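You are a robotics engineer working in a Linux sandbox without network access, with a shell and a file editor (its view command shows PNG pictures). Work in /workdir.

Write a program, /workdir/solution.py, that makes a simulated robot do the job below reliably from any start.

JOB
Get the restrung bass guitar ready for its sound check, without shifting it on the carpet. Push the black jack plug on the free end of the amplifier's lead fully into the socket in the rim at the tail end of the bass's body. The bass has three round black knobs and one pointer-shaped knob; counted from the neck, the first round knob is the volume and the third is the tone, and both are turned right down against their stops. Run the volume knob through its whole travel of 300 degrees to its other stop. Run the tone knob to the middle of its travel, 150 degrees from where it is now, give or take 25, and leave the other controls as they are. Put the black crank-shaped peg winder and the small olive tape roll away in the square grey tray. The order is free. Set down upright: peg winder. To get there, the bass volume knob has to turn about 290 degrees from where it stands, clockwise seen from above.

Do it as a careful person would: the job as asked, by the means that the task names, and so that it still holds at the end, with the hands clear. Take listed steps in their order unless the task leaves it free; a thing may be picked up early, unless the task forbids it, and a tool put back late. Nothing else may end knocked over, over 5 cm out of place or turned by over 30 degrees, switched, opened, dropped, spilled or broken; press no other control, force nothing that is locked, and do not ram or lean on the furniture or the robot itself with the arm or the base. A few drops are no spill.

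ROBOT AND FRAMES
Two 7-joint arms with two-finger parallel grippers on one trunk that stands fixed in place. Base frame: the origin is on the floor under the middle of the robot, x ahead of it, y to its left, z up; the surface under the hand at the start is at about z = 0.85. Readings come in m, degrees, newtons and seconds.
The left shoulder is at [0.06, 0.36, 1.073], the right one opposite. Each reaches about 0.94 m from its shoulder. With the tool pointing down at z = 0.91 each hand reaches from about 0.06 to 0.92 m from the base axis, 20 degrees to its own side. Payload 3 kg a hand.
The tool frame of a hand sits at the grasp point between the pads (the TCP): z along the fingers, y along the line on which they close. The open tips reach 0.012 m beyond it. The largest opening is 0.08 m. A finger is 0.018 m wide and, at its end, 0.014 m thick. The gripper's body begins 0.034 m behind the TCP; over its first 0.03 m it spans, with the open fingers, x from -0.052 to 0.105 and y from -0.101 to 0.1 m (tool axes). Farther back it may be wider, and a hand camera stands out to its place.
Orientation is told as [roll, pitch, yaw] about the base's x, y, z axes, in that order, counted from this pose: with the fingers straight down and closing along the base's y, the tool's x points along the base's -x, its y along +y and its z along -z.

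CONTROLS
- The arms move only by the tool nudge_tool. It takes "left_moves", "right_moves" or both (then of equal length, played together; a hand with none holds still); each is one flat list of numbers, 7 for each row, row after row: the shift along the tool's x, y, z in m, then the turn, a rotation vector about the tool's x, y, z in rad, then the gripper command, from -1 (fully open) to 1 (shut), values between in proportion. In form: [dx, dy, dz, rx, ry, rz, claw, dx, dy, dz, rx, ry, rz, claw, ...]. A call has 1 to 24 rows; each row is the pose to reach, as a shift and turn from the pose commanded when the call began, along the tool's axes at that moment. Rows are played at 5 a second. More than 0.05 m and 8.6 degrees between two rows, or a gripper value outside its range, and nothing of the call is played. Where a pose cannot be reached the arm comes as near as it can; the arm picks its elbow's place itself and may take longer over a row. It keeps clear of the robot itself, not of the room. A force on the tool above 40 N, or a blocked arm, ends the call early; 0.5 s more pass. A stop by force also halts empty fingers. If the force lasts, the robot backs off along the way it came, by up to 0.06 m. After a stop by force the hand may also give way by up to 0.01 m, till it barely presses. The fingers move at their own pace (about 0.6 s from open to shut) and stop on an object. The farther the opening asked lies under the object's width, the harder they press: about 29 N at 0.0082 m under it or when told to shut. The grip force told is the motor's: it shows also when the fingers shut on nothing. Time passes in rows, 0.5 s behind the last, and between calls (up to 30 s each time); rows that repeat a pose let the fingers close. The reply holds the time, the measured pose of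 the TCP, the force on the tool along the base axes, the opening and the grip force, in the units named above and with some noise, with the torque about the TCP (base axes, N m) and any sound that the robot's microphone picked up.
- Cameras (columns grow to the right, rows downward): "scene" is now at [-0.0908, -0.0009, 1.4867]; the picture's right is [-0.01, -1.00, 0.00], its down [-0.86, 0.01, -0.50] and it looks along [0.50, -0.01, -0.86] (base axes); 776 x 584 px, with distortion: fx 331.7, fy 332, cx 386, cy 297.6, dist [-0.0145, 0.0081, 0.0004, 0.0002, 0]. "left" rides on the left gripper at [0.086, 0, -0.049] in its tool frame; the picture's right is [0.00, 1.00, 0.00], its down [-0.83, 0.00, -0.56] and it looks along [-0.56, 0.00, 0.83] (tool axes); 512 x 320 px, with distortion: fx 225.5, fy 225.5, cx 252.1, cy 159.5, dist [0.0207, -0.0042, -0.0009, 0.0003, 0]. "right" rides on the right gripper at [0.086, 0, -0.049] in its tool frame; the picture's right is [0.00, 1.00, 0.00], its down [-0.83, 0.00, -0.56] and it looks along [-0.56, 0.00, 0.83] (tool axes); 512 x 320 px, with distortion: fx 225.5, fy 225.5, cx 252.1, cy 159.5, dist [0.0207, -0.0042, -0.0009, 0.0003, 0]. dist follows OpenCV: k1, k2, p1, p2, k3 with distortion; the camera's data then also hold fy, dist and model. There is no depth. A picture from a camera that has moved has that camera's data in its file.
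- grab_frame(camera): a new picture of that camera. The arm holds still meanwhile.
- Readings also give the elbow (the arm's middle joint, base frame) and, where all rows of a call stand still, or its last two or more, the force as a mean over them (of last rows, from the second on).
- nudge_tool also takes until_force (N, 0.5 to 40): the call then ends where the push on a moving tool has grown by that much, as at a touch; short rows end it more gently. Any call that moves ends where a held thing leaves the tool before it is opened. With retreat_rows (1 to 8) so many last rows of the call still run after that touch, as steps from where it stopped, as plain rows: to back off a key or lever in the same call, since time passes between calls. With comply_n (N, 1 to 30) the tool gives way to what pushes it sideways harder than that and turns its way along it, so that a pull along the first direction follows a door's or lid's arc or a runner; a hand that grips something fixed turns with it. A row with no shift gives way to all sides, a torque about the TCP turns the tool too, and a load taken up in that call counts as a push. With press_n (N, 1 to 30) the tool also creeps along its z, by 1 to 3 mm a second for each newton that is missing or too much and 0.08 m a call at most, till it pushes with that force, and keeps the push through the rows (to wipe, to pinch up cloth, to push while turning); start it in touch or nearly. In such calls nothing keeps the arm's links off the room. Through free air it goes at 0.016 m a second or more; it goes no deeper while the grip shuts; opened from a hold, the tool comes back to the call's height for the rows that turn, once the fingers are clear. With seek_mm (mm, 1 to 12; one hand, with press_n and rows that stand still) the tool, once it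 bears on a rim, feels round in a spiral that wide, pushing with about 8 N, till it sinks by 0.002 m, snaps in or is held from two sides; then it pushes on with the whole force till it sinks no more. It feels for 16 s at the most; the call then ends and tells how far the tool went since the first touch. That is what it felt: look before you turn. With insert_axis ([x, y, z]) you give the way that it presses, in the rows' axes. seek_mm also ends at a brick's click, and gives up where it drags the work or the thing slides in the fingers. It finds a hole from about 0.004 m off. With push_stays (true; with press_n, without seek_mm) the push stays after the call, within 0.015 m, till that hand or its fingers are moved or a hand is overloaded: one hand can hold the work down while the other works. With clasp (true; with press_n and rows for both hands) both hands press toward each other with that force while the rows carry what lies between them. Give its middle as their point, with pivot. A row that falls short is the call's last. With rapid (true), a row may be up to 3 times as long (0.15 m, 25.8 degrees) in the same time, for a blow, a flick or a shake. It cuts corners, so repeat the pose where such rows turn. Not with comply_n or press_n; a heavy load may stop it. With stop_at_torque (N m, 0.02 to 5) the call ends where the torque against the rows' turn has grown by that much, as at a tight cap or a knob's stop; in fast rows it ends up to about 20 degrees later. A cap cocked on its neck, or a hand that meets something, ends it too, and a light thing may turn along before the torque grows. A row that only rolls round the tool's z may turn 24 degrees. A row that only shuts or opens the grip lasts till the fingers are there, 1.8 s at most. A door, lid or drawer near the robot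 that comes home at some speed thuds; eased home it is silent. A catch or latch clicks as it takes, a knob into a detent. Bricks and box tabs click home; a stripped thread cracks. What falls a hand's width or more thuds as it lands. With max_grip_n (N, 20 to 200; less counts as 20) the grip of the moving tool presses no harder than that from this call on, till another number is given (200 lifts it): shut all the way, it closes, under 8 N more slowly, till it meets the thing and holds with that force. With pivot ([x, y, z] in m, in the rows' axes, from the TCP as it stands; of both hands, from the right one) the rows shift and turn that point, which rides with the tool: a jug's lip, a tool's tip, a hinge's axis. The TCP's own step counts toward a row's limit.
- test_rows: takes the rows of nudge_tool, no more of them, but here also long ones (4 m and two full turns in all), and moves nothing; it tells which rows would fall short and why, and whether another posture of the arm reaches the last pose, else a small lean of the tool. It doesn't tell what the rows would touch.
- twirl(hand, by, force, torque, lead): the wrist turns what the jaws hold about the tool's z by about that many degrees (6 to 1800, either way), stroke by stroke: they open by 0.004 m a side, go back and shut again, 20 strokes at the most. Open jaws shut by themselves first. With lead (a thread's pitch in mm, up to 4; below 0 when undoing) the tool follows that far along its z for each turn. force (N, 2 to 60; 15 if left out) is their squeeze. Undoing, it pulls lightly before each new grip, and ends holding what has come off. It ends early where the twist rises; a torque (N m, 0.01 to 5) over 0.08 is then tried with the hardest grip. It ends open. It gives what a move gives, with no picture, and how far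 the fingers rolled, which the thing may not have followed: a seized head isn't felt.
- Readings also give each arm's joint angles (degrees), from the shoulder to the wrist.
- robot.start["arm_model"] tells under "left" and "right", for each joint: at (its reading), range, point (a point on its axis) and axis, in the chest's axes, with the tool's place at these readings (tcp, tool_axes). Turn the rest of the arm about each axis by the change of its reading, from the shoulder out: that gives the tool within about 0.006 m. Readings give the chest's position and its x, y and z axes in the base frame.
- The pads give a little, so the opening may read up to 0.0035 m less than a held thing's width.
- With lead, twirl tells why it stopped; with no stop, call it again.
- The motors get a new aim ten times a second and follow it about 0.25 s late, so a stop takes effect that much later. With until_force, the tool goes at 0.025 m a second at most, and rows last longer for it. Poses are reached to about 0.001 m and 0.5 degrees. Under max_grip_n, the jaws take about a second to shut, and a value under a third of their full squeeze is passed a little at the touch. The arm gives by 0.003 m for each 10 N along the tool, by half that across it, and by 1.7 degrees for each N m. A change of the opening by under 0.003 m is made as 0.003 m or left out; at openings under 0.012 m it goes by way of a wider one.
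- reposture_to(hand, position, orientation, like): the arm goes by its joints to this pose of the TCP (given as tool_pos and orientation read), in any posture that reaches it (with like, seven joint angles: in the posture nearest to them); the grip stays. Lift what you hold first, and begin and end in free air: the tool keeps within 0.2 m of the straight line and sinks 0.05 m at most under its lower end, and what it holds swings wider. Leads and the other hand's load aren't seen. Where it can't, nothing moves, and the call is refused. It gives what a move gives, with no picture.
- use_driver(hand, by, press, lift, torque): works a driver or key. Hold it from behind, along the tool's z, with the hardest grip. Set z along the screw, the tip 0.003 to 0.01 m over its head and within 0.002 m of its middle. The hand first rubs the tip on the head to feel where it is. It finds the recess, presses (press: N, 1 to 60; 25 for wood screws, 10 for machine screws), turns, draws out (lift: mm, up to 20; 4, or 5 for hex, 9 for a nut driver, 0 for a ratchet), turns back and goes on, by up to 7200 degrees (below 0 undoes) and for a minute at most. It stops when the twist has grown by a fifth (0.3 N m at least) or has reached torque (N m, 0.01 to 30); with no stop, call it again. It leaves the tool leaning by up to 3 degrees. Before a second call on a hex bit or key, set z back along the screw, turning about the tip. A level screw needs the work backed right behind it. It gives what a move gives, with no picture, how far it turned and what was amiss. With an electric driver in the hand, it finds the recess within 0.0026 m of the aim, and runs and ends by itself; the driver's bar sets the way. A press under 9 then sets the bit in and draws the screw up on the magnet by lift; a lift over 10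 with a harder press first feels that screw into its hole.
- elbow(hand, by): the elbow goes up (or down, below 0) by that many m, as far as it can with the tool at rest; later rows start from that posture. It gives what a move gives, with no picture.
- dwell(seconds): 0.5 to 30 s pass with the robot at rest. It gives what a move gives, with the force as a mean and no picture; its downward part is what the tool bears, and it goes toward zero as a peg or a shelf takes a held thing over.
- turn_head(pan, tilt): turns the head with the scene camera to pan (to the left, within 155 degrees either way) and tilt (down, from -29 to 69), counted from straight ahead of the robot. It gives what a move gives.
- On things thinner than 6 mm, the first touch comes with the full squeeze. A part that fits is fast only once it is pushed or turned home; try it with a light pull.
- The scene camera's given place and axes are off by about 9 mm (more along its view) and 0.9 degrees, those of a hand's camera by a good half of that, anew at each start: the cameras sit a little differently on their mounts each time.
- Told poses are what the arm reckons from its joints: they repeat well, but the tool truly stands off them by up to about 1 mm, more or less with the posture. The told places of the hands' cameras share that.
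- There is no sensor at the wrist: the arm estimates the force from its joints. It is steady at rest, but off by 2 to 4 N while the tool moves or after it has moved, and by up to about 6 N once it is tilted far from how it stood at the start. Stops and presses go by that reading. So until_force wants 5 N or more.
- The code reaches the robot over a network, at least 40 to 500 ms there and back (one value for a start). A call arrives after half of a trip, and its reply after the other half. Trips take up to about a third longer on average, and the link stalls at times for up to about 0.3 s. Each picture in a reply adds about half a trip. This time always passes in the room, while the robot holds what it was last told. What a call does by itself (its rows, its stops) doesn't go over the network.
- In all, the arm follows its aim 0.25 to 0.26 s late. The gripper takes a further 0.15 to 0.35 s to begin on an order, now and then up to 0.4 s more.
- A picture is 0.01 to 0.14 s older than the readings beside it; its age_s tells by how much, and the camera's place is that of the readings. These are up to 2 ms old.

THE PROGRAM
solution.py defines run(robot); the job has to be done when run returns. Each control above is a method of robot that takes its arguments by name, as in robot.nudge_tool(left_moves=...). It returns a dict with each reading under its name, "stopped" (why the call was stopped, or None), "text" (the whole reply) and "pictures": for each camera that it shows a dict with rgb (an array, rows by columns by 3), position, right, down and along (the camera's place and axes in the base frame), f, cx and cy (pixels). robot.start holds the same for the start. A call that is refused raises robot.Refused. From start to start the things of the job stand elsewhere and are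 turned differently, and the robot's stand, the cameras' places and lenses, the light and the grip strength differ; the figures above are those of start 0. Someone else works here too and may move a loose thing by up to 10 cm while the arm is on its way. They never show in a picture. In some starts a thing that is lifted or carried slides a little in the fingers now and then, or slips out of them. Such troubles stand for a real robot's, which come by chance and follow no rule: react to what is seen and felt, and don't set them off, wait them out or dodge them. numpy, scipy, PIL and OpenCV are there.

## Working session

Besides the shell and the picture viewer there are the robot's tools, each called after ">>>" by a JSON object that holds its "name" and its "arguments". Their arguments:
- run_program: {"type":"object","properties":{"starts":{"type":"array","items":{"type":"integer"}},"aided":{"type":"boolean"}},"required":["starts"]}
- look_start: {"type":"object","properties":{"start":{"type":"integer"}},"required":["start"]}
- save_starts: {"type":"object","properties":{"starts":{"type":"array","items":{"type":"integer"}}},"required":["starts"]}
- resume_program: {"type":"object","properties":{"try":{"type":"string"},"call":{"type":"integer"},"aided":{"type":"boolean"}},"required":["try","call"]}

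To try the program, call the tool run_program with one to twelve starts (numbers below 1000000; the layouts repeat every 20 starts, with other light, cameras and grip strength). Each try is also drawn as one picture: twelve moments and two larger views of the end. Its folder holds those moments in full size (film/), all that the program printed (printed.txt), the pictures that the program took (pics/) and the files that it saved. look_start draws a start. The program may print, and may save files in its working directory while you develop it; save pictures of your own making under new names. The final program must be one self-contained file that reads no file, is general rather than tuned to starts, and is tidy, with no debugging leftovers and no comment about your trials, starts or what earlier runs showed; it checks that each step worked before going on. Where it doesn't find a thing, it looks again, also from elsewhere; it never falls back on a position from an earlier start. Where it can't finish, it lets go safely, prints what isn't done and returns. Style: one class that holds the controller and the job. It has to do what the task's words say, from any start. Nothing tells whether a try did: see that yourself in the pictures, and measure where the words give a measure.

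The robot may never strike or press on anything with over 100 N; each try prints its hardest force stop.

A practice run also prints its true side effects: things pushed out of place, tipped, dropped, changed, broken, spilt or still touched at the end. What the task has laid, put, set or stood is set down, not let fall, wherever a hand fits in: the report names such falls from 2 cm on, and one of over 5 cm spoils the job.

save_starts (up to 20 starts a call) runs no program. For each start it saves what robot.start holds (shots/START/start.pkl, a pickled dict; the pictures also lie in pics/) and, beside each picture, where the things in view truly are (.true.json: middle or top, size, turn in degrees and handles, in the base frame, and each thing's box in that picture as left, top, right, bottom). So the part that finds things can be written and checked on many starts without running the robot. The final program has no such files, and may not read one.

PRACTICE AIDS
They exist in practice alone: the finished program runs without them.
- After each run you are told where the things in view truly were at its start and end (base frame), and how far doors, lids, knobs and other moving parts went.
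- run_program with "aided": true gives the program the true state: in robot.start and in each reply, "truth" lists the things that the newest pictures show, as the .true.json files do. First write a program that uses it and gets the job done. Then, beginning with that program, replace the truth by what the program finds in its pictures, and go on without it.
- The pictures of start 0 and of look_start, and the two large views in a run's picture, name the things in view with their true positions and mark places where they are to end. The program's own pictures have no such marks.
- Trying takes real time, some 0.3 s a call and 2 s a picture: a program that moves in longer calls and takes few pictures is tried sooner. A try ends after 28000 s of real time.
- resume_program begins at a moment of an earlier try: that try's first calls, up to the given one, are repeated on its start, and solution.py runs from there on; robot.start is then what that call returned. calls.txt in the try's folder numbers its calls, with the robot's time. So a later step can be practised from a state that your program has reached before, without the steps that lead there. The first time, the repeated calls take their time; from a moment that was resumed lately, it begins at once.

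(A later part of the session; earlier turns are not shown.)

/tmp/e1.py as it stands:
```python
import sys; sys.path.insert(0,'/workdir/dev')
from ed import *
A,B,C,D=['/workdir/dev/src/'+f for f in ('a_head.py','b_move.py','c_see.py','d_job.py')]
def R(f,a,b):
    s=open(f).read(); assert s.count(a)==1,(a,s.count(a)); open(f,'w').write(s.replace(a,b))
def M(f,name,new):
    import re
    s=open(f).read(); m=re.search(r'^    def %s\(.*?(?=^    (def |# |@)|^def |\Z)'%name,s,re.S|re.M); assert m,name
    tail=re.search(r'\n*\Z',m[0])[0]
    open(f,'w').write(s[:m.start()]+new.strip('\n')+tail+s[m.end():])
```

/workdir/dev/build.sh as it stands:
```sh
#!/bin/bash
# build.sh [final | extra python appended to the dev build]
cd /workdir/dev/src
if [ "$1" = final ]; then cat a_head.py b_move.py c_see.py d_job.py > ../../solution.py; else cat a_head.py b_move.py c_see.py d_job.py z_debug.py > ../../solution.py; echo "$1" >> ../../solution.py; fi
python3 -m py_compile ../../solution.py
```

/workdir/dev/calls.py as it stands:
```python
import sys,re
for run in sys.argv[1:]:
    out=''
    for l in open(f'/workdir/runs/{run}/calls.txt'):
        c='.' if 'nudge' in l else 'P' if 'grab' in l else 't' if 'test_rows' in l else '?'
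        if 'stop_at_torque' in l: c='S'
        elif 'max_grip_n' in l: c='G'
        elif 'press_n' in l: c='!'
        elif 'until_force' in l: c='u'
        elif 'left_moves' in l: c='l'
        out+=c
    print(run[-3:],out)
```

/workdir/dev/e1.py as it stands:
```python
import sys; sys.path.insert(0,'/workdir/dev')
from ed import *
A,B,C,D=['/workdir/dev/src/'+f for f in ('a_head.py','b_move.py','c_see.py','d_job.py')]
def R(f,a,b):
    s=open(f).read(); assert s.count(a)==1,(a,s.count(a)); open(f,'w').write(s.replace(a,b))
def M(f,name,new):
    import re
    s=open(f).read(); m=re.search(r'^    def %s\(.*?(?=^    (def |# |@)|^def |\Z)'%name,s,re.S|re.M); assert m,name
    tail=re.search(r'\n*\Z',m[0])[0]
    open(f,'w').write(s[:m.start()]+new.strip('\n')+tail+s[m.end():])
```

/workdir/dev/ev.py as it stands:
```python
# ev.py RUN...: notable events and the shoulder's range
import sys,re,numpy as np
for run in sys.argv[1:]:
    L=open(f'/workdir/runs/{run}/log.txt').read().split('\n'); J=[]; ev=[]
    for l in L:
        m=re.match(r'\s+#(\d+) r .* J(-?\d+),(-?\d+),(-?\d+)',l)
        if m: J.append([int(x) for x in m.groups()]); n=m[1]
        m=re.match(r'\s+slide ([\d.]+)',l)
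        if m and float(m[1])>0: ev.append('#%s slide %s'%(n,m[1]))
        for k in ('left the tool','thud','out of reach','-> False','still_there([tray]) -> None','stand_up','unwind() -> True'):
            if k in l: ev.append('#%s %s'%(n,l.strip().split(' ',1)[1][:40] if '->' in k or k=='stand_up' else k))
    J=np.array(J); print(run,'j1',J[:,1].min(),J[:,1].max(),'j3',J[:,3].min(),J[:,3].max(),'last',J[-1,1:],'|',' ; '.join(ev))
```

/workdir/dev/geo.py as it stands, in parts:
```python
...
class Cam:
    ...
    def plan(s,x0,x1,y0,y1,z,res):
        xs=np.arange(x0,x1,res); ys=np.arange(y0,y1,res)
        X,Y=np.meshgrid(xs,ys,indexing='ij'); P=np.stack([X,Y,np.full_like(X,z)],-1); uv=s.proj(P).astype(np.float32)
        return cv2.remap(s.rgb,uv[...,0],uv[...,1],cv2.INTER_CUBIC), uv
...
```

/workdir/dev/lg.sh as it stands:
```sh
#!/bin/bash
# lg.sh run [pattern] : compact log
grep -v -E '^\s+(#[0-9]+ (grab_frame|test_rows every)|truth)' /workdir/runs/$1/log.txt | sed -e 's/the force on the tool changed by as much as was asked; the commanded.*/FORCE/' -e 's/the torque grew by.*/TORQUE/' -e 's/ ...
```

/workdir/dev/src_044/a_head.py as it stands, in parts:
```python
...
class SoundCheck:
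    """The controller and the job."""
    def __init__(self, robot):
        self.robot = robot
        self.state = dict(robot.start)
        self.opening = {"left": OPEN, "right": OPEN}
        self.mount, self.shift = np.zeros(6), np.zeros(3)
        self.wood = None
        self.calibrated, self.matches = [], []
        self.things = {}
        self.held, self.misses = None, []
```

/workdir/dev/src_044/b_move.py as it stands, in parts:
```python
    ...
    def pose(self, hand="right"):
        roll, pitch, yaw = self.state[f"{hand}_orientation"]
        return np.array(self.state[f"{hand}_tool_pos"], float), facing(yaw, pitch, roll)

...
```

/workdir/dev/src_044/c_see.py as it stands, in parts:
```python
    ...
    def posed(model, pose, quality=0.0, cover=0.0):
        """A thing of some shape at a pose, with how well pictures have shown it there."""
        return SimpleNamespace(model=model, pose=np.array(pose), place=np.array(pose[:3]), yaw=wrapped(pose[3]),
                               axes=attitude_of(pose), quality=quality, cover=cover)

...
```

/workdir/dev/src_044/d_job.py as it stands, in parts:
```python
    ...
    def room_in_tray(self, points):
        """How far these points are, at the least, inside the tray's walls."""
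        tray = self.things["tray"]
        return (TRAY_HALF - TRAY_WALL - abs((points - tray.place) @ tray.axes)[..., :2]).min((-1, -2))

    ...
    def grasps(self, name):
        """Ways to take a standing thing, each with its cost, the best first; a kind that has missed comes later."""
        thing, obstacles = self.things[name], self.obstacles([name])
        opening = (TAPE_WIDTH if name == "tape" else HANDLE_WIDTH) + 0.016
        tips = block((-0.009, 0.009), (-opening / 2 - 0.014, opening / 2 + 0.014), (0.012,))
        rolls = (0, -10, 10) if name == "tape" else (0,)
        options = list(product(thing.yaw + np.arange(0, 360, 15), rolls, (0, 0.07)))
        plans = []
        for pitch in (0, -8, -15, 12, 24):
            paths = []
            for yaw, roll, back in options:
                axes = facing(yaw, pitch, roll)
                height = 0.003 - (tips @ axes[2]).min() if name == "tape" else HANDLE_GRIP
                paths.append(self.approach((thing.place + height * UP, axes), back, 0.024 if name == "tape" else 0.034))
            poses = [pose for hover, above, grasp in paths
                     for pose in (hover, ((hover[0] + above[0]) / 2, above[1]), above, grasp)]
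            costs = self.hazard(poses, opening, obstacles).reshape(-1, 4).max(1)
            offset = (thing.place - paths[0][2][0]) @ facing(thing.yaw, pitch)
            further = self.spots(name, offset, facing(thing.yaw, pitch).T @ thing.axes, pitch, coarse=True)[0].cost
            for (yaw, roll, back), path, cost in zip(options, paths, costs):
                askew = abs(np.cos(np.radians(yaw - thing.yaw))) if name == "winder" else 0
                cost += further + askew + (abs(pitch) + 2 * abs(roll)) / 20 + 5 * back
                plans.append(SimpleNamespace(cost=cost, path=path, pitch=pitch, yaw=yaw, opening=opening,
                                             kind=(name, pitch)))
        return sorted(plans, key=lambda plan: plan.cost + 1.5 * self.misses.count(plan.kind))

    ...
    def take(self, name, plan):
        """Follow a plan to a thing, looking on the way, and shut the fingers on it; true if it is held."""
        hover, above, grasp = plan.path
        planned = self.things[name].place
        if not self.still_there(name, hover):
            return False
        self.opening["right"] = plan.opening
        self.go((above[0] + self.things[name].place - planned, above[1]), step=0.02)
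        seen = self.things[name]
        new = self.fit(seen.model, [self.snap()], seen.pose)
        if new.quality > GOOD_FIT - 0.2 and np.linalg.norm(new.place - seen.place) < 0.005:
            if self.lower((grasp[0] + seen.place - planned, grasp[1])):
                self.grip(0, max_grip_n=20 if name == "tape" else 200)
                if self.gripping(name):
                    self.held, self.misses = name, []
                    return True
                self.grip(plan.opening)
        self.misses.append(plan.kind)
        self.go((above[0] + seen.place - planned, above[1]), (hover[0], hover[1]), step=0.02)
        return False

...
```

```bash
cd /workdir/dev; python3 ev.py $(cd ../runs; ls -d 045_*) | cut -c1-330; for r in 162 166 179; do echo == $r; grep -v '^   #' ../runs/045_start$r/log.txt | cut -c1-110 | sed -n '13,200p' | sed '/read_knobs/q' | grep -v -E 'slide 0.0000|look_around|seek\(.tray|c[0-9]{4}\)$|grasps|stow|put_down' ; done
```

```text
045_start160 j1 -43 13 j3 -29 62 last [-31  43  62] | 
045_start161 j1 -59 8 j3 -23 70 last [-27  50  70] | 
045_start162 j1 -20 30 j3 -31 28 last [-6 45 28] | 
045_start164 j1 -15 22 j3 -37 32 last [-8 46 32] | 
045_start166 j1 -14 27 j3 -45 29 last [-6 45 29] | 
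045_start168 j1 -23 18 j3 -29 44 last [-22  35  44] | #17 take([tape]) -> False
045_start171 j1 -27 14 j3 -38 51 last [-25  37  51] | #42 slide 0.0165
045_start173 j1 -24 21 j3 -54 46 last [-17  38  46] | 
045_start175 j1 -49 11 j3 -33 72 last [-38  40  72] | 
045_start179 j1 -48 11 j3 -27 56 last [-12  54  56] | #39 slide 0.0064 ; #43 slide 0.0064
== 162
   31.1 still_there([tape]) -> True
           = Thing([0.4004, -0.7269, 0.85] 0 q0.93 c301)
   37.2 take([tape]) -> True
           = Thing([0.4004, -0.7269, 0.85] 0 q0.93 c301)
   42.7 carry_to_tray() -> True
   55.8 seek([tape]) -> True
           = Thing([0.4729, -0.5229, 0.854] 0 q0.82 c368)
   55.8 search([tape]) -> None
   61.3 still_there([winder]) -> True
           = Thing([0.5024, -0.6524, 0.85] -160 q0.91 c839)
   67.3 take([winder]) -> True
           = Thing([0.5024, -0.6524, 0.85] -160 q0.91 c839)
   71.6 carry_to_tray() -> True
   85.0 seek([winder]) -> True
           = Thing([0.4818, -0.561, 0.854] -149 q0.63 c481)
   85.0 search([winder]) -> None
   97.5 read_knobs() -> {volume:Thing([0.7241, -0.1016, 0.9118] 0 q0.82 c247 line 330), boost:Thing([0.7337, -
== 166
   29.5 still_there([tape]) -> True
           = Thing([0.6597, -0.6546, 0.85] 0 q0.92 c317)
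   36.0 take([tape]) -> True
           = Thing([0.6597, -0.6546, 0.85] 0 q0.92 c317)
   41.5 carry_to_tray() -> True
   53.9 seek([tape]) -> True
           = Thing([0.3935, -0.7008, 0.854] 0 q0.86 c422)
   53.9 search([tape]) -> None
   57.4 still_there([winder]) -> True
           = Thing([0.5078, -0.4311, 0.85] 59 q0.88 c824)
   63.4 take([winder]) -> True
           = Thing([0.5078, -0.4311, 0.85] 59 q0.88 c824)
   69.2 carry_to_tray() -> True
   82.2 seek([winder]) -> True
           = Thing([0.4317, -0.7172, 0.854] 45 q0.71 c820)
   82.2 search([winder]) -> None
   94.9 read_knobs() -> {volume:Thing([0.7248, -0.1022, 0.9128] 0 q0.78 c246 line 330), boost:Thing([0.7342, -
== 179
   26.2 still_there([tape]) -> True
           = Thing([0.5832, -0.7262, 0.85] 0 q0.73 c341)
   31.3 take([tape]) -> True
           = Thing([0.5832, -0.7262, 0.85] 0 q0.73 c341)
   36.5 carry_to_tray() -> True
   47.5 seek([tape]) -> True
           = Thing([0.3967, -0.5513, 0.854] 0 q0.88 c413)
   47.5 search([tape]) -> None
   51.2 still_there([winder]) -> True
           = Thing([0.5592, -0.6832, 0.85] 164 q0.88 c771)
   56.4 take([winder]) -> True
           = Thing([0.5592, -0.6832, 0.85] 164 q0.88 c771)
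        slide 0.0064
        slide 0.0064
   61.8 carry_to_tray() -> True
   73.4 seek([winder]) -> True
           = Thing([0.3967, -0.5011, 0.854] 165 q0.70 c635)
   73.4 search([winder]) -> None
   84.8 read_knobs() -> {volume:Thing([0.7252, -0.0527, 0.9141] 0 q0.81 c238 line 328), boost:Thing([0.7345, -
```

```bash
cd /workdir/dev; python3 calls.py 045_start166 045_start160 045_start179 2>&1 | cut -c1-260; W=150 ./lg.sh 045_start166 | sed -n '/find_socket/,$p' | cut -c1-150 | head -40
```

```text
166 ..P.P.P.P.Pt.P.P...Pt.P.....P.Pt.P.P...Pt.P.....P.P.P..P.........................................P..P.P..P..P.P..P.P...............P.P...
160 ..P.P.P.P.Pt.P.P...Pt.P.....P.Pt.P.P...Pt.P.....P.P.P..P.....................................P..P.P..P..P.P..P.P...............P.P...
179 ..P.P.P.P.Pt.P.P...Pt.P.....P.Pt.P.P...Pt..P.....P.P.P..P.....................................P..P................P..P.P..P..P.P..P.P...............P.P...
  208.7 find_socket() -> [[0.7695,-0.2447,0.8693],arr]
   #112 r [0.7791,-0.2778,0.9604] [0.0,-11.9,107.4] F[-0.6,-1.0,-1.3] M-0.15 gap 0.0798 J-10,41,19  
   #113 r [0.6361,-0.4008,0.9586] [0.4,-0.1,-0.9] F[-2.6,-0.7,-0.3] M0.18 gap 0.0798 J-3,12,-1  
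  214.4 still_there([plug]) -> True
           = Thing([0.6474,-0.4012,0.85] -1 q0.77 c309)
   #115 r [0.6348,-0.4006,0.8841] [0.0,0.0,-0.2] F[-1.7,-0.6,-0.8] M-0.18 gap 0.039 J-3,20,-1  
   #117 r [0.6355,-0.4018,0.8637] [0.0,0.0,-0.2] F[-0.8,-1.0,0.7] M-0.12 gap 0.028 J-3,22,-1 {'until_force': 8} 
   #118 r [0.6355,-0.4019,0.8637] [0.0,0.0,-0.2] F[-0.7,-1.3,0.5] M-0.1 gap 0.0115 J-3,22,-1 {'max_grip_n': 200} 
  220.1 take([plug]) -> True
           = Thing([0.6474,-0.4012,0.85] -1 q0.77 c309)
  220.1 take_plug() -> [-0.0424,0.0,0.0075]
   #119 r [0.8032,-0.2892,0.8733] [-0.1,-3.1,126.9] F[-0.5,-1.2,0.5] M-0.12 gap 0.011 J-10,52,21  
   #120 r [0.7804,-0.2582,0.8766] [0.1,-3.2,127.7] F[-0.7,-1.2,1.1] M-0.01 gap 0.011 J-9,47,22 {'until_force': 8} 
  228.0 insert() -> True
   #121 l [0.5544,-0.1144,0.9252] [-0.1,0.2,-80.3] F[-0.1,-0.6,0.1] M0.14 gap 0.0 J43,32,0  
   #122 l [0.5542,-0.1138,0.9095] [-0.1,0.2,-80.2] F[-1.1,-0.5,0.8] M0.25 gap 0.0 J43,33,0 {'until_force': 6} stopped in row 7 (left hand): FORCE
   #123 l [0.5541,-0.1139,0.9092] [0.6,0.2,-79.9] F[-2.7,1.5,19.5] M0.23 gap 0.0 J43,33,0 {'press_n': 20,'comply_n': 3,'push_stays': True} 
  236.1 hold_bass() -> True
   #124 r [0.7787,-0.2562,0.8772] [-0.3,-2.2,127.3] F[22.5,-12.4,-5.3] M0.02 gap 0.011 J-9,46,22 {'press_n': 24,'insert_axis': [-1,0,0]} heard: snap
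   #125 r [0.7788,-0.2562,0.8771] [0.1,-2.9,127.6] F[-0.3,-2.2,1.4] M-0.07 gap 0.011 J-9,47,22 {'press_n': 2,'insert_axis': [-1,0,0]} 
   #126 l [0.5536,-0.1116,0.9973] [0.2,0.3,-80.0] F[-0.7,0.9,-1.6] M-0.05 gap 0.0 J43,27,0  
   #127 l [0.4198,0.3001,1.2804] [-0.1,0.0,-0.1] F[-0.4,-1.2,-1.5] M0.12 gap 0.0 J24,-33,-10  
  246.4 push_home() -> True
   #128 r [0.7784,-0.2555,0.8764] [0.2,-3.1,127.5] F[-1.2,-0.9,-0.3] M-0.06 gap 0.02 J-9,47,22  
   #129 r [0.7797,-0.2571,0.911] [0.2,-3.1,127.5] F[-0.3,-1.1,-0.5] M0.01 gap 0.02 J-9,45,23  
   #130 r [0.78,-0.2574,0.9605] [0.1,-3.0,127.5] F[-1.3,-1.5,-0.4] M-0.1 gap 0.0798 J-9,41,24  
   #131 r [0.7609,-0.2787,0.9286] [0.2,-0.2,77.6] F[-1.4,-1.9,-1.5] M-0.05 gap 0.0798 J-5,36,14  
   #133 r [0.8031,-0.2516,0.9303] [0.3,0.2,167.2] F[-1.3,-1.6,-0.8] M-0.18 gap 0.0798 J-10,49,28  
  257.1 plug_is_home() -> True
   #135 r [0.803,-0.252,0.9602] [0.3,0.2,166.9] F[-2.6,-3.0,0.2] M-0.07 gap 0.0798 J-10,47,28  
   #136 r [0.8031,-0.2522,1.0991] [0.2,0.2,167.0] F[-0.9,-0.3,0.3] M-0.01 gap 0.0798 J-6,45,29  
   #137 l [0.4204,0.3,1.2806] [-0.1,0.0,-0.1] F[-0.4,0.3,-1.0] M0.08 gap 0.0 J24,-33,-10  
END 261.2
```

```bash
cd /workdir/dev; cat > /tmp/p.py <<'E'
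from e1 import *
R(D,'''        self.misses.append(plan.kind)
''','')
R(D,'''        planned = self.things[name].place
''','''        planned = self.things[name].place
        self.tried.append(plan.kind)
''')
s=open(D).read().replace('self.misses','self.tried').replace('a kind that has missed comes later','a kind tried in vain comes later'); open(D,'w').write(s)
R(A,'self.misses','self.tried')
E
PYTHONPATH=. python3 /tmp/p.py; sed -i 's/misses/tried/' pitchf.txt; grep -n 'tried' src/*.py; cat drop.txt
```

```text
src/a_head.py:150:        self.held, self.tried = None, []
src/d_job.py:116:        """Ways to take a standing thing, each with its cost, the best first; a kind tried in vain comes later."""
src/d_job.py:139:        return sorted(plans, key=lambda plan: plan.cost + 1.5 * self.tried.count(plan.kind))
src/d_job.py:179:        self.tried.append(plan.kind)
src/d_job.py:190:                    self.held, self.tried = name, []
src/d_job.py:284:        plans = sorted(self.holds_on_fallen(), key=lambda plan: plan.cost + 6 * self.tried.count(plan.kind))
src/d_job.py:386:        The last degrees before a stop go slowly, and a stop that is felt too early is tried again.

SoundCheck.set_knobs=lambda s:None
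SoundCheck.plug_in=lambda s:None
_take=SoundCheck.take; DONE=set()
def tk(s,name,plan):
    r=_take(s,name,plan)
    if r and name not in DONE:
        DONE.add(name); p,a=s.pose()
        s.go((p+0.035*UP,a@turned([0,25 if name=='winder' else 40,0])),step=0.02); s.grip(0.04); s.grip(0)
        LOG.write('DROPPED %s\n'%name)
    return r
SoundCheck.take=tk
```

```bash
cd /workdir/dev; cat > shiftf.txt <<'E'
_tidy=SoundCheck.tidy
def td(s):
    rng=np.random.default_rng(int(abs(s.things['winder'].yaw)*10))
    for n in ('winder','tape'):
        t=s.things[n]
        for _ in range(50):
            a=rng.uniform(0,6.28); p=t.pose.copy(); p[:2]+=0.095*np.array([np.cos(a),np.sin(a)]); p[3]+=rng.uniform(-40,40)
            if s.room_in_tray(p[None,:3])<-0.04 and 0.33<p[0]<0.68 and -0.85<p[1]<-0.42: break
        s.things[n]=s.posed(t.model,p,t.quality); LOG.write('SHIFTED %s %s\n'%(n,p.round(3)))
    _tidy(s)
SoundCheck.tidy=td
E
./build.sh "$(cat drop.txt shiftf.txt)"
```

```text
(no output)
```

>>> {"name": "run_program", "arguments": {"starts": [152,143,154,173]}}

```text
start 152: the program ran to its end; ended at 245 s after 152 calls; force stops 0; side effects: none; picture: runs/046_start152/film.png
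truly, at the start (base frame, m): black jack plug middle [0.583, -0.3, 0.856], turned -90.0 degrees; bass guitar middle [0.567, 0.344, 0.911], turned 38.0 degrees; bass volume knob middle [0.675, -0.002, 0.904], turned to 0.0 degrees (shut 0.0, open 300.0); bass tone knob middle [0.684, -0.087, 0.898], turned to 0.0 degrees (shut 0.0, open 300.0); peg winder middle [0.443, -0.644, 0.887], turned 81.0 degrees; grey tray top [0.356, -0.457, 0.854], turned 69.0 degrees; olive masking tape roll middle [0.341, -0.716, 0.859], turned 162.0 degrees; silver jack plug middle [0.808, -0.476, 1.053], turned -90.0 degrees; bass boost knob middle [0.684, -0.045, 0.901], turned to 20.0 degrees (shut 0.0, open 300.0); amplifier volume knob middle [0.82, -0.522, 1.053], turned to 0.0 degrees (shut 0.0, open 300.0); filter pointer knob middle [0.668, -0.126, 0.894], turned to 135.0 degrees (shut 0.0, open 150.0); pickup selector switch middle [0.509, 0.232, 0.927], turned to 0.0 degrees (shut -22.0, open 22.0); amplifier power switch middle [0.819, -0.645, 1.052], turned to -22.0 degrees (shut -22.0, open 22.0); pot nut spanner middle [0.58, -0.475, 0.851], turned -88.0 degrees; orange guitar pick middle [0.628, -0.465, 0.851], turned -122.0 degrees; white guitar pick middle [0.628, -0.505, 0.851], turned -86.0 degrees
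truly, at the end (base frame, m): black jack plug middle [0.583, -0.3, 0.856], turned -90.0 degrees; bass guitar middle [0.567, 0.344, 0.911], turned 38.0 degrees; bass volume knob middle [0.675, -0.002, 0.904], turned to 0.0 degrees (shut 0.0, open 300.0); bass tone knob middle [0.684, -0.087, 0.898], turned to 0.0 degrees (shut 0.0, open 300.0); peg winder middle [0.339, -0.471, 0.891], turned -67.0 degrees; grey tray top [0.356, -0.457, 0.854], turned 69.0 degrees; olive masking tape roll middle [0.373, -0.463, 0.863], turned 155.0 degrees; grey tray middle [0.356, -0.457, 0.862], turned 69.0 degrees; pot nut spanner middle [0.58, -0.475, 0.851], turned -88.0 degrees; pickup selector switch middle [0.509, 0.232, 0.927], turned to 0.0 degrees (shut -22.0, open 22.0); white guitar pick middle [0.628, -0.505, 0.851], turned -86.0 degrees; orange guitar pick middle [0.628, -0.465, 0.851], turned -122.0 degrees; instrument lead middle [0.654, -0.319, 0.886]; yoghurt cup middle [0.47, 0.45, 0.877], turned -90.0 degrees
truly, parts that move: bass volume knob turns from 0 (shut) to 300 (open) degrees: 0 at the start, 0 to 0 on the way, 0 at the end; bass tone knob turns from 0 (shut) to 300 (open) degrees: 0 at the start, 0 to 0 on the way, 0 at the end; bass boost knob turns from 0 (shut) to 300 (open) degrees: 20 at the start, 20 to 20 on the way, 20 at the end; amplifier volume knob turns from 0 (shut) to 300 (open) degrees: 0 at the start, 0 to 0 on the way, 0 at the end; filter pointer knob turns from 0 (shut) to 150 (open) degrees: 135 at the start, 135 to 135 on the way, 135 at the end; pickup selector switch turns from -22 (shut) to 22 (open) degrees: 0 at the start, 0 to 0 on the way, 0 at the end; amplifier power switch turns from -22 (shut) to 22 (open) degrees: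 -22 at the start, -22 to -22 on the way, -22 at the end

start 143: the program ran to its end; ended at 256 s after 174 calls; force stops 0; side effects: none; picture: runs/046_start143/film.png
truly, at the start (base frame, m): black jack plug middle [0.583, -0.35, 0.856], turned -90.0 degrees; bass guitar middle [0.566, 0.294, 0.911], turned 38.0 degrees; bass volume knob middle [0.675, -0.051, 0.904], turned to 0.0 degrees (shut 0.0, open 300.0); bass tone knob middle [0.684, -0.137, 0.898], turned to 0.0 degrees (shut 0.0, open 300.0); peg winder middle [0.458, -0.418, 0.887], turned 8.0 degrees; grey tray top [0.388, -0.522, 0.854], turned -80.0 degrees; olive masking tape roll middle [0.59, -0.652, 0.859], turned 79.0 degrees; grey tray middle [0.388, -0.522, 0.862], turned -80.0 degrees; pickup selector switch middle [0.508, 0.182, 0.927], turned to 0.0 degrees (shut -22.0, open 22.0); bass boost knob middle [0.684, -0.094, 0.901], turned to 20.0 degrees (shut 0.0, open 300.0); pot nut spanner middle [0.58, -0.525, 0.851], turned -88.0 degrees
truly, at the end (base frame, m): black jack plug middle [0.583, -0.35, 0.856], turned -90.0 degrees; bass guitar middle [0.566, 0.294, 0.911], turned 38.0 degrees; bass volume knob middle [0.675, -0.051, 0.904], turned to 0.0 degrees (shut 0.0, open 300.0); bass tone knob middle [0.684, -0.137, 0.898], turned to 0.0 degrees (shut 0.0, open 300.0); peg winder middle [0.412, -0.526, 0.891], turned -80.0 degrees; grey tray top [0.388, -0.522, 0.854], turned -80.0 degrees; olive masking tape roll middle [0.371, -0.524, 0.863], turned 74.0 degrees; grey tray middle [0.388, -0.522, 0.862], turned -80.0 degrees; pot nut spanner middle [0.58, -0.525, 0.851], turned -88.0 degrees; white guitar pick middle [0.628, -0.555, 0.851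], turned -85.0 degrees; orange guitar pick middle [0.628, -0.515, 0.851], turned -121.0 degrees; instrument lead middle [0.654, -0.369, 0.886]; pickup selector switch middle [0.508, 0.182, 0.927], turned to 0.0 degrees (shut -22.0, open 22.0); silver jack plug middle [0.808, -0.526, 1.053], turned -90.0 degrees; amplifier volume knob middle [0.82, -0.572, 1.053], turned to 0.0 degrees (shut 0.0, open 300.0); yoghurt cup middle [0.47, 0.4, 0.877], turned -90.0 degrees
truly, parts that move: bass volume knob turns from 0 (shut) to 300 (open) degrees: 0 at the start, 0 to 0 on the way, 0 at the end; bass tone knob turns from 0 (shut) to 300 (open) degrees: 0 at the start, 0 to 0 on the way, 0 at the end; pickup selector switch turns from -22 (shut) to 22 (open) degrees: 0 at the start, 0 to 0 on the way, 0 at the end; bass boost knob turns from 0 (shut) to 300 (open) degrees: 20 at the start, 20 to 20 on the way, 20 at the end; amplifier volume knob turns from 0 (shut) to 300 (open) degrees: 0 at the start, 0 to 0 on the way, 0 at the end; amplifier power switch turns from -22 (shut) to 22 (open) degrees: -22 at the start, -22 to -22 on the way, -22 at the end; filter pointer knob turns from 0 (shut) to 150 (open) degrees: 135 at the start, 135 to 135 on the way, 135 at the end

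start 154: the program ran to its end; ended at 296 s after 211 calls; force stops 0; side effects: none; picture: runs/046_start154/film.png
truly, at the start (base frame, m): black jack plug middle [0.533, -0.45, 0.856], turned -90.0 degrees; bass guitar middle [0.517, 0.194, 0.911], turned 38.0 degrees; bass volume knob middle [0.625, -0.152, 0.904], turned to 0.0 degrees (shut 0.0, open 300.0); bass tone knob middle [0.634, -0.237, 0.898], turned to 0.0 degrees (shut 0.0, open 300.0); peg winder middle [0.492, -0.665, 0.887], turned -176.0 degrees; grey tray top [0.412, -0.557, 0.854], turned -123.0 degrees; olive masking tape roll middle [0.415, -0.738, 0.859], turned 132.0 degrees; grey tray middle [0.412, -0.557, 0.862], turned -123.0 degrees; pickup selector switch middle [0.458, 0.082, 0.927], turned to 0.0 degrees (shut -22.0, open 22.0); instrument lead middle [0.604, -0.469, 0.886]; pot nut spanner middle [0.53, -0.625, 0.851], turned -88.0 degrees
truly, at the end (base frame, m): black jack plug middle [0.533, -0.45, 0.856], turned -90.0 degrees; bass guitar middle [0.517, 0.194, 0.911], turned 38.0 degrees; bass volume knob middle [0.625, -0.152, 0.904], turned to 0.0 degrees (shut 0.0, open 300.0); bass tone knob middle [0.634, -0.237, 0.898], turned to 0.0 degrees (shut 0.0, open 300.0); peg winder middle [0.429, -0.564, 0.891], turned 57.0 degrees; grey tray top [0.412, -0.557, 0.854], turned -123.0 degrees; olive masking tape roll middle [0.397, -0.547, 0.863], turned 31.0 degrees; grey tray middle [0.412, -0.557, 0.862], turned -123.0 degrees; pot nut spanner middle [0.53, -0.625, 0.851], turned -88.0 degrees; instrument lead middle [0.604, -0.469, 0.886]; orange guitar pick middle [0.578, -0.615, 0.851], turned -122.0 degrees; white guitar pick middle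 [0.578, -0.655, 0.851], turned -86.0 degrees; silver jack plug middle [0.758, -0.626, 1.053], turned -90.0 degrees; amplifier volume knob middle [0.77, -0.672, 1.053], turned to 0.0 degrees (shut 0.0, open 300.0); filter pointer knob middle [0.618, -0.276, 0.894], turned to 135.0 degrees (shut 0.0, open 150.0); yoghurt cup middle [0.42, 0.3, 0.877], turned -90.0 degrees
truly, parts that move: bass volume knob turns from 0 (shut) to 300 (open) degrees: 0 at the start, 0 to 0 on the way, 0 at the end; bass tone knob turns from 0 (shut) to 300 (open) degrees: 0 at the start, 0 to 0 on the way, 0 at the end; pickup selector switch turns from -22 (shut) to 22 (open) degrees: 0 at the start, 0 to 0 on the way, 0 at the end; amplifier volume knob turns from 0 (shut) to 300 (open) degrees: 0 at the start, 0 to 0 on the way, 0 at the end; filter pointer knob turns from 0 (shut) to 150 (open) degrees: 135 at the start, 135 to 135 on the way, 135 at the end; bass boost knob turns from 0 (shut) to 300 (open) degrees: 20 at the start, 20 to 20 on the way, 20 at the end

start 173: the program ran to its end; ended at 300 s after 196 calls; force stops 0; side effects: none; picture: runs/046_start173/film.png
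truly, at the start (base frame, m): black jack plug middle [0.583, -0.35, 0.856], turned -90.0 degrees; bass guitar middle [0.567, 0.294, 0.911], turned 38.0 degrees; bass volume knob middle [0.675, -0.052, 0.904], turned to 0.0 degrees (shut 0.0, open 300.0); bass tone knob middle [0.684, -0.137, 0.898], turned to 0.0 degrees (shut 0.0, open 300.0); peg winder middle [0.621, -0.468, 0.887], turned -179.0 degrees; grey tray top [0.373, -0.644, 0.854], turned -136.0 degrees; olive masking tape roll middle [0.527, -0.789, 0.859], turned -124.0 degrees; bass boost knob middle [0.684, -0.095, 0.901], turned to 20.0 degrees (shut 0.0, open 300.0); filter pointer knob middle [0.668, -0.176, 0.894], turned to 135.0 degrees (shut 0.0, open 150.0); pickup selector switch middle [0.508, 0.182, 0.927], turned to 0.0 degrees (shut -22.0, open 22.0); grey tray middle [0.373, -0.644, 0.862], turned -136.0 degrees; pot nut spanner middle [0.58, -0.525, 0.851], turned -88.0 degrees; orange guitar pick middle [0.628, -0.515, 0.851], turned -122.0 degrees; instrument lead middle [0.654, -0.369, 0.886]; white guitar pick middle [0.628, -0.555, 0.851], turned -86.0 degrees; silver jack plug middle [0.808, -0.526, 1.053], turned -90.0 degrees
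truly, at the end (base frame, m): black jack plug middle [0.583, -0.35, 0.856], turned -90.0 degrees; bass guitar middle [0.567, 0.294, 0.911], turned 38.0 degrees; bass volume knob middle [0.675, -0.052, 0.904], turned to 0.0 degrees (shut 0.0, open 300.0); bass tone knob middle [0.684, -0.137, 0.898], turned to 0.0 degrees (shut 0.0, open 300.0); peg winder middle [0.393, -0.648, 0.891], turned -106.0 degrees; grey tray top [0.373, -0.644, 0.854], turned -136.0 degrees; olive masking tape roll middle [0.361, -0.632, 0.863], turned -169.0 degrees; grey tray middle [0.373, -0.644, 0.862], turned -136.0 degrees; pot nut spanner middle [0.581, -0.52, 0.851], turned -88.0 degrees; white guitar pick middle [0.628, -0.555, 0.851], turned -86.0 degrees; orange guitar pick middle [0.628, -0.515, 0.851], turned -122.0 degrees; pickup selector switch middle [0.508, 0.182, 0.927], turned to 0.0 degrees (shut -22.0, open 22.0); soldering jig middle [0.64, -0.83, 0.864], turned -75.0 degrees; brass wire brush middle [0.48, -0.955, 0.861], turned -90.0 degrees; yoghurt cup middle [0.47, 0.4, 0.877], turned -90.0 degrees; amplifier volume knob middle [0.82, -0.572, 1.053], turned to 0.0 degrees (shut 0.0, open 300.0)
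truly, parts that move: bass volume knob turns from 0 (shut) to 300 (open) degrees: 0 at the start, 0 to 0 on the way, 0 at the end; bass tone knob turns from 0 (shut) to 300 (open) degrees: 0 at the start, 0 to 0 on the way, 0 at the end; bass boost knob turns from 0 (shut) to 300 (open) degrees: 20 at the start, 20 to 20 on the way, 20 at the end; filter pointer knob turns from 0 (shut) to 150 (open) degrees: 135 at the start, 135 to 135 on the way, 135 at the end; pickup selector switch turns from -22 (shut) to 22 (open) degrees: 0 at the start, 0 to 0 on the way, 0 at the end; amplifier volume knob turns from 0 (shut) to 300 (open) degrees: 0 at the start, 0 to 0 on the way, 0 at the end; amplifier power switch turns from -22 (shut) to 22 (open) degrees: -22 at the start, -22 to -22 on the way, -22 at the end
```

```bash
cd /workdir/dev; for r in 152 143 154 173; do echo == $r; grep -E 'SHIFTED|DROPPED|take\(|stand_up|seek\(.(winder|tape).*False|carry_to_tray.*False' ../runs/046_start$r/log.txt | sed -e 's/^ *//' -e 's/ -> /:/' -e 's/\[//g' -e 's/\]//g' | cut -c1-40 | tr '\n' ';' ; echo; done
```

```text
== 152
SHIFTED winder  0.539 -0.62   0.85  48.6;SHIFTED tape  0.378 -0.628  0.85  -9.026;40.3 take(tape):False;56.0 take(tape):True;DROPPED tape;63.1 carry_to_tray():False;89.5 take(tape):True;124.1 take(winder):False;140.1 take(winder):True;DROPPED winder;146.6 carry_to_tray():False;185.4 take(winder):True;203.2 stand_up():None;222.0 take(winder):True;
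== 143
SHIFTED winder  0.548 -0.474  0.85   9.1;SHIFTED tape  0.548 -0.737  0.85  13.536;38.0 take(tape):False;52.2 take(tape):True;DROPPED tape;59.2 carry_to_tray():False;81.4 take(tape):True;113.3 take(winder):False;128.7 take(winder):True;DROPPED winder;134.5 carry_to_tray():False;163.4 take(winder):True;181.1 stand_up():None;205.8 take(winder):True;219.4 stand_up():None;235.6 take(winder):True;
== 154
SHIFTED winder   0.382  -0.664   0.85  1;SHIFTED tape  0.453 -0.651  0.85  34.393;38.2 take(tape):False;52.6 take(tape):True;DROPPED tape;59.3 carry_to_tray():False;82.3 take(tape):True;114.9 take(winder):False;129.8 take(winder):False;129.8 stand_up():None;142.0 take(winder):True;DROPPED winder;153.0 stand_up():None;157.5 seek(winder):False;186.2 take(winder):False;186.2 stand_up():None;207.4 take(winder):False;207.4 stand_up():None;221.2 take(winder):True;231.6 stand_up():None;250.9 take(winder):True;261.5 stand_up():None;277.6 take(winder):True;
== 173
SHIFTED winder   0.649  -0.553   0.85  1;SHIFTED tape   0.591  -0.72    0.85  -32;38.8 take(tape):False;53.8 take(tape):True;DROPPED tape;60.6 carry_to_tray():False;85.1 take(tape):True;118.0 take(winder):False;134.3 take(winder):True;DROPPED winder;140.4 carry_to_tray():False;171.5 take(winder):True;184.7 stand_up():None;209.2 take(winder):True;222.0 stand_up():None;246.9 take(winder):True;260.4 stand_up():None;278.2 take(winder):True;
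```

```bash
cd /workdir/dev; W=140 ./lg.sh 046_start154 | awk '/grasps\(\[winder/{c++} c>=4' | grep -v -E 'look_around|seek\(.tray|c[0-9]{4}\)$' | sed -n '1,34p'
```

```text
  100.1 grasps([winder]) -> [Plan({'cost': 0.598,'pitch': 0,'yaw': -79.464})]
   #70 r [0.3821,-0.6642,0.9637] [0.0,0.1,-79.6] F[0.4,0.4,0.6] M-0.14 gap 0.0798 J-4,-10,-39  
   #72 r [0.3825,-0.6641,0.9903] [0.0,0.0,-79.9] F[0.5,-0.1,0.5] M0.01 gap 0.0798 J-5,-14,-37  
   #74 r [0.3825,-0.6644,0.9899] [-0.1,0.3,0.1] F[0.6,-2.1,0.7] M-0.22 gap 0.0798 J8,-18,-51  
  109.0 seek([winder]) -> True
           = Thing([0.489,-0.7275,0.8498] 95 q0.91 c622 LYING1 [-0. -1.])
   #76 r [0.4891,-0.7277,0.9899] [0.0,-0.2,-0.3] F[0.6,0.0,0.2] M0.02 gap 0.0798 J12,13,-54  
   #78 r [0.4892,-0.7276,0.9902] [-0.1,0.0,60.2] F[0.5,-0.3,0.2] M-0.03 gap 0.0798 J3,11,-45  
  114.9 seek([winder]) -> True
           = Thing([0.4885,-0.7276,0.85] 94 q0.73 c699 LYING1 [0. 0.])
  114.9 search([winder]) -> None
  114.9 still_there([winder]) -> False
           = Thing([0.4885,-0.7276,0.85] 94 q0.73 c699 LYING1 [0. 0.])
  114.9 take([winder]) -> False
           = Thing([0.4885,-0.7276,0.85] 94 q0.73 c699 LYING1 [0. 0.])
  114.9 stow([winder]) -> None
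   #80 r [0.4883,-0.727,0.9903] [-0.1,0.0,60.0] F[1.1,-0.7,0.7] M-0.06 gap 0.0798 J3,11,-45  
   #82 r [0.4883,-0.7277,0.9897] [0.0,0.3,-20.0] F[0.5,-0.2,0.9] M0.07 gap 0.0798 J15,15,-58  
  120.3 seek([winder]) -> True
           = Thing([0.4883,-0.7275,0.85] 94 q0.75 c720 LYING1 [0. 0.])
  120.3 search([winder]) -> None
   #85 r [0.4887,-0.7365,0.961] [-0.1,-14.9,94.6] F[1.2,0.4,1.7] M-0.11 gap 0.0798 J-11,20,-35  
  126.1 still_there([winder]) -> True
           = Thing([0.4878,-0.7286,0.85] 94 q0.70 c359 LYING1 [0. 0.])
   #87 r [0.4884,-0.7369,0.8893] [0.1,-15.0,94.0] F[0.1,-0.2,1.1] M0.05 gap 0.0391 J-14,27,-32  
   #89 r [0.4893,-0.737,0.9604] [0.1,-14.9,94.0] F[1.4,-0.4,0.9] M0.06 gap 0.0252 J-11,20,-35  
  129.8 take([winder]) -> False
           = Thing([0.4878,-0.7286,0.85] 94 q0.70 c359 LYING1 [0. 0.])
  129.8 stand_up() -> None
   #90 r [0.4878,-0.7287,0.9898] [-0.2,-0.4,80.2] F[0.6,-0.7,0.1] M-0.18 gap 0.0798 J-1,10,-40  
   #92 r [0.4882,-0.7284,0.9899] [-0.2,0.1,19.8] F[0.8,0.3,0.2] M-0.1 gap 0.0798 J6,12,-48  
  134.0 seek([winder]) -> True
           = Thing([0.4881,-0.7273,0.8506] 94 q0.76 c713 LYING1 [0. 0.])
  134.0 search([winder]) -> None
```

```bash
cd /workdir/dev; cat > /tmp/p.py <<'E'
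from e1 import *
R(D,'"""Update a thing from a pose of the hand, and from elsewhere if that leaves doubt; false if it has moved."""','"""Look at a thing from a pose; in doubt, look from elsewhere too and come back. False if it has moved."""')
E
PYTHONPATH=. python3 /tmp/p.py; ./build.sh final; cp -r src src_047; cp ../solution.py final_047.py; cd ..; awk 'length>120' solution.py | wc -l; python3 -m pyflakes solution.py 2>&1 | head; python3 - <<'E'
import re
s=open('/workdir/solution.py').read()
names=set(re.findall(r'def (\w+)',s))|set(re.findall(r'\b[A-Z][A-Z_]{2,}\b',s))
print([n for n in names if len(re.findall(r'\b%s\b'%n,s))<2]); print(re.findall(r'open\(|truth|LOG|print\(',s))
E
```

```text
0
python3.13: No module named pyflakes
['__init__', 'INTER_LINEAR', 'MORPH_TOPHAT', 'ZYX']
['print(']
```

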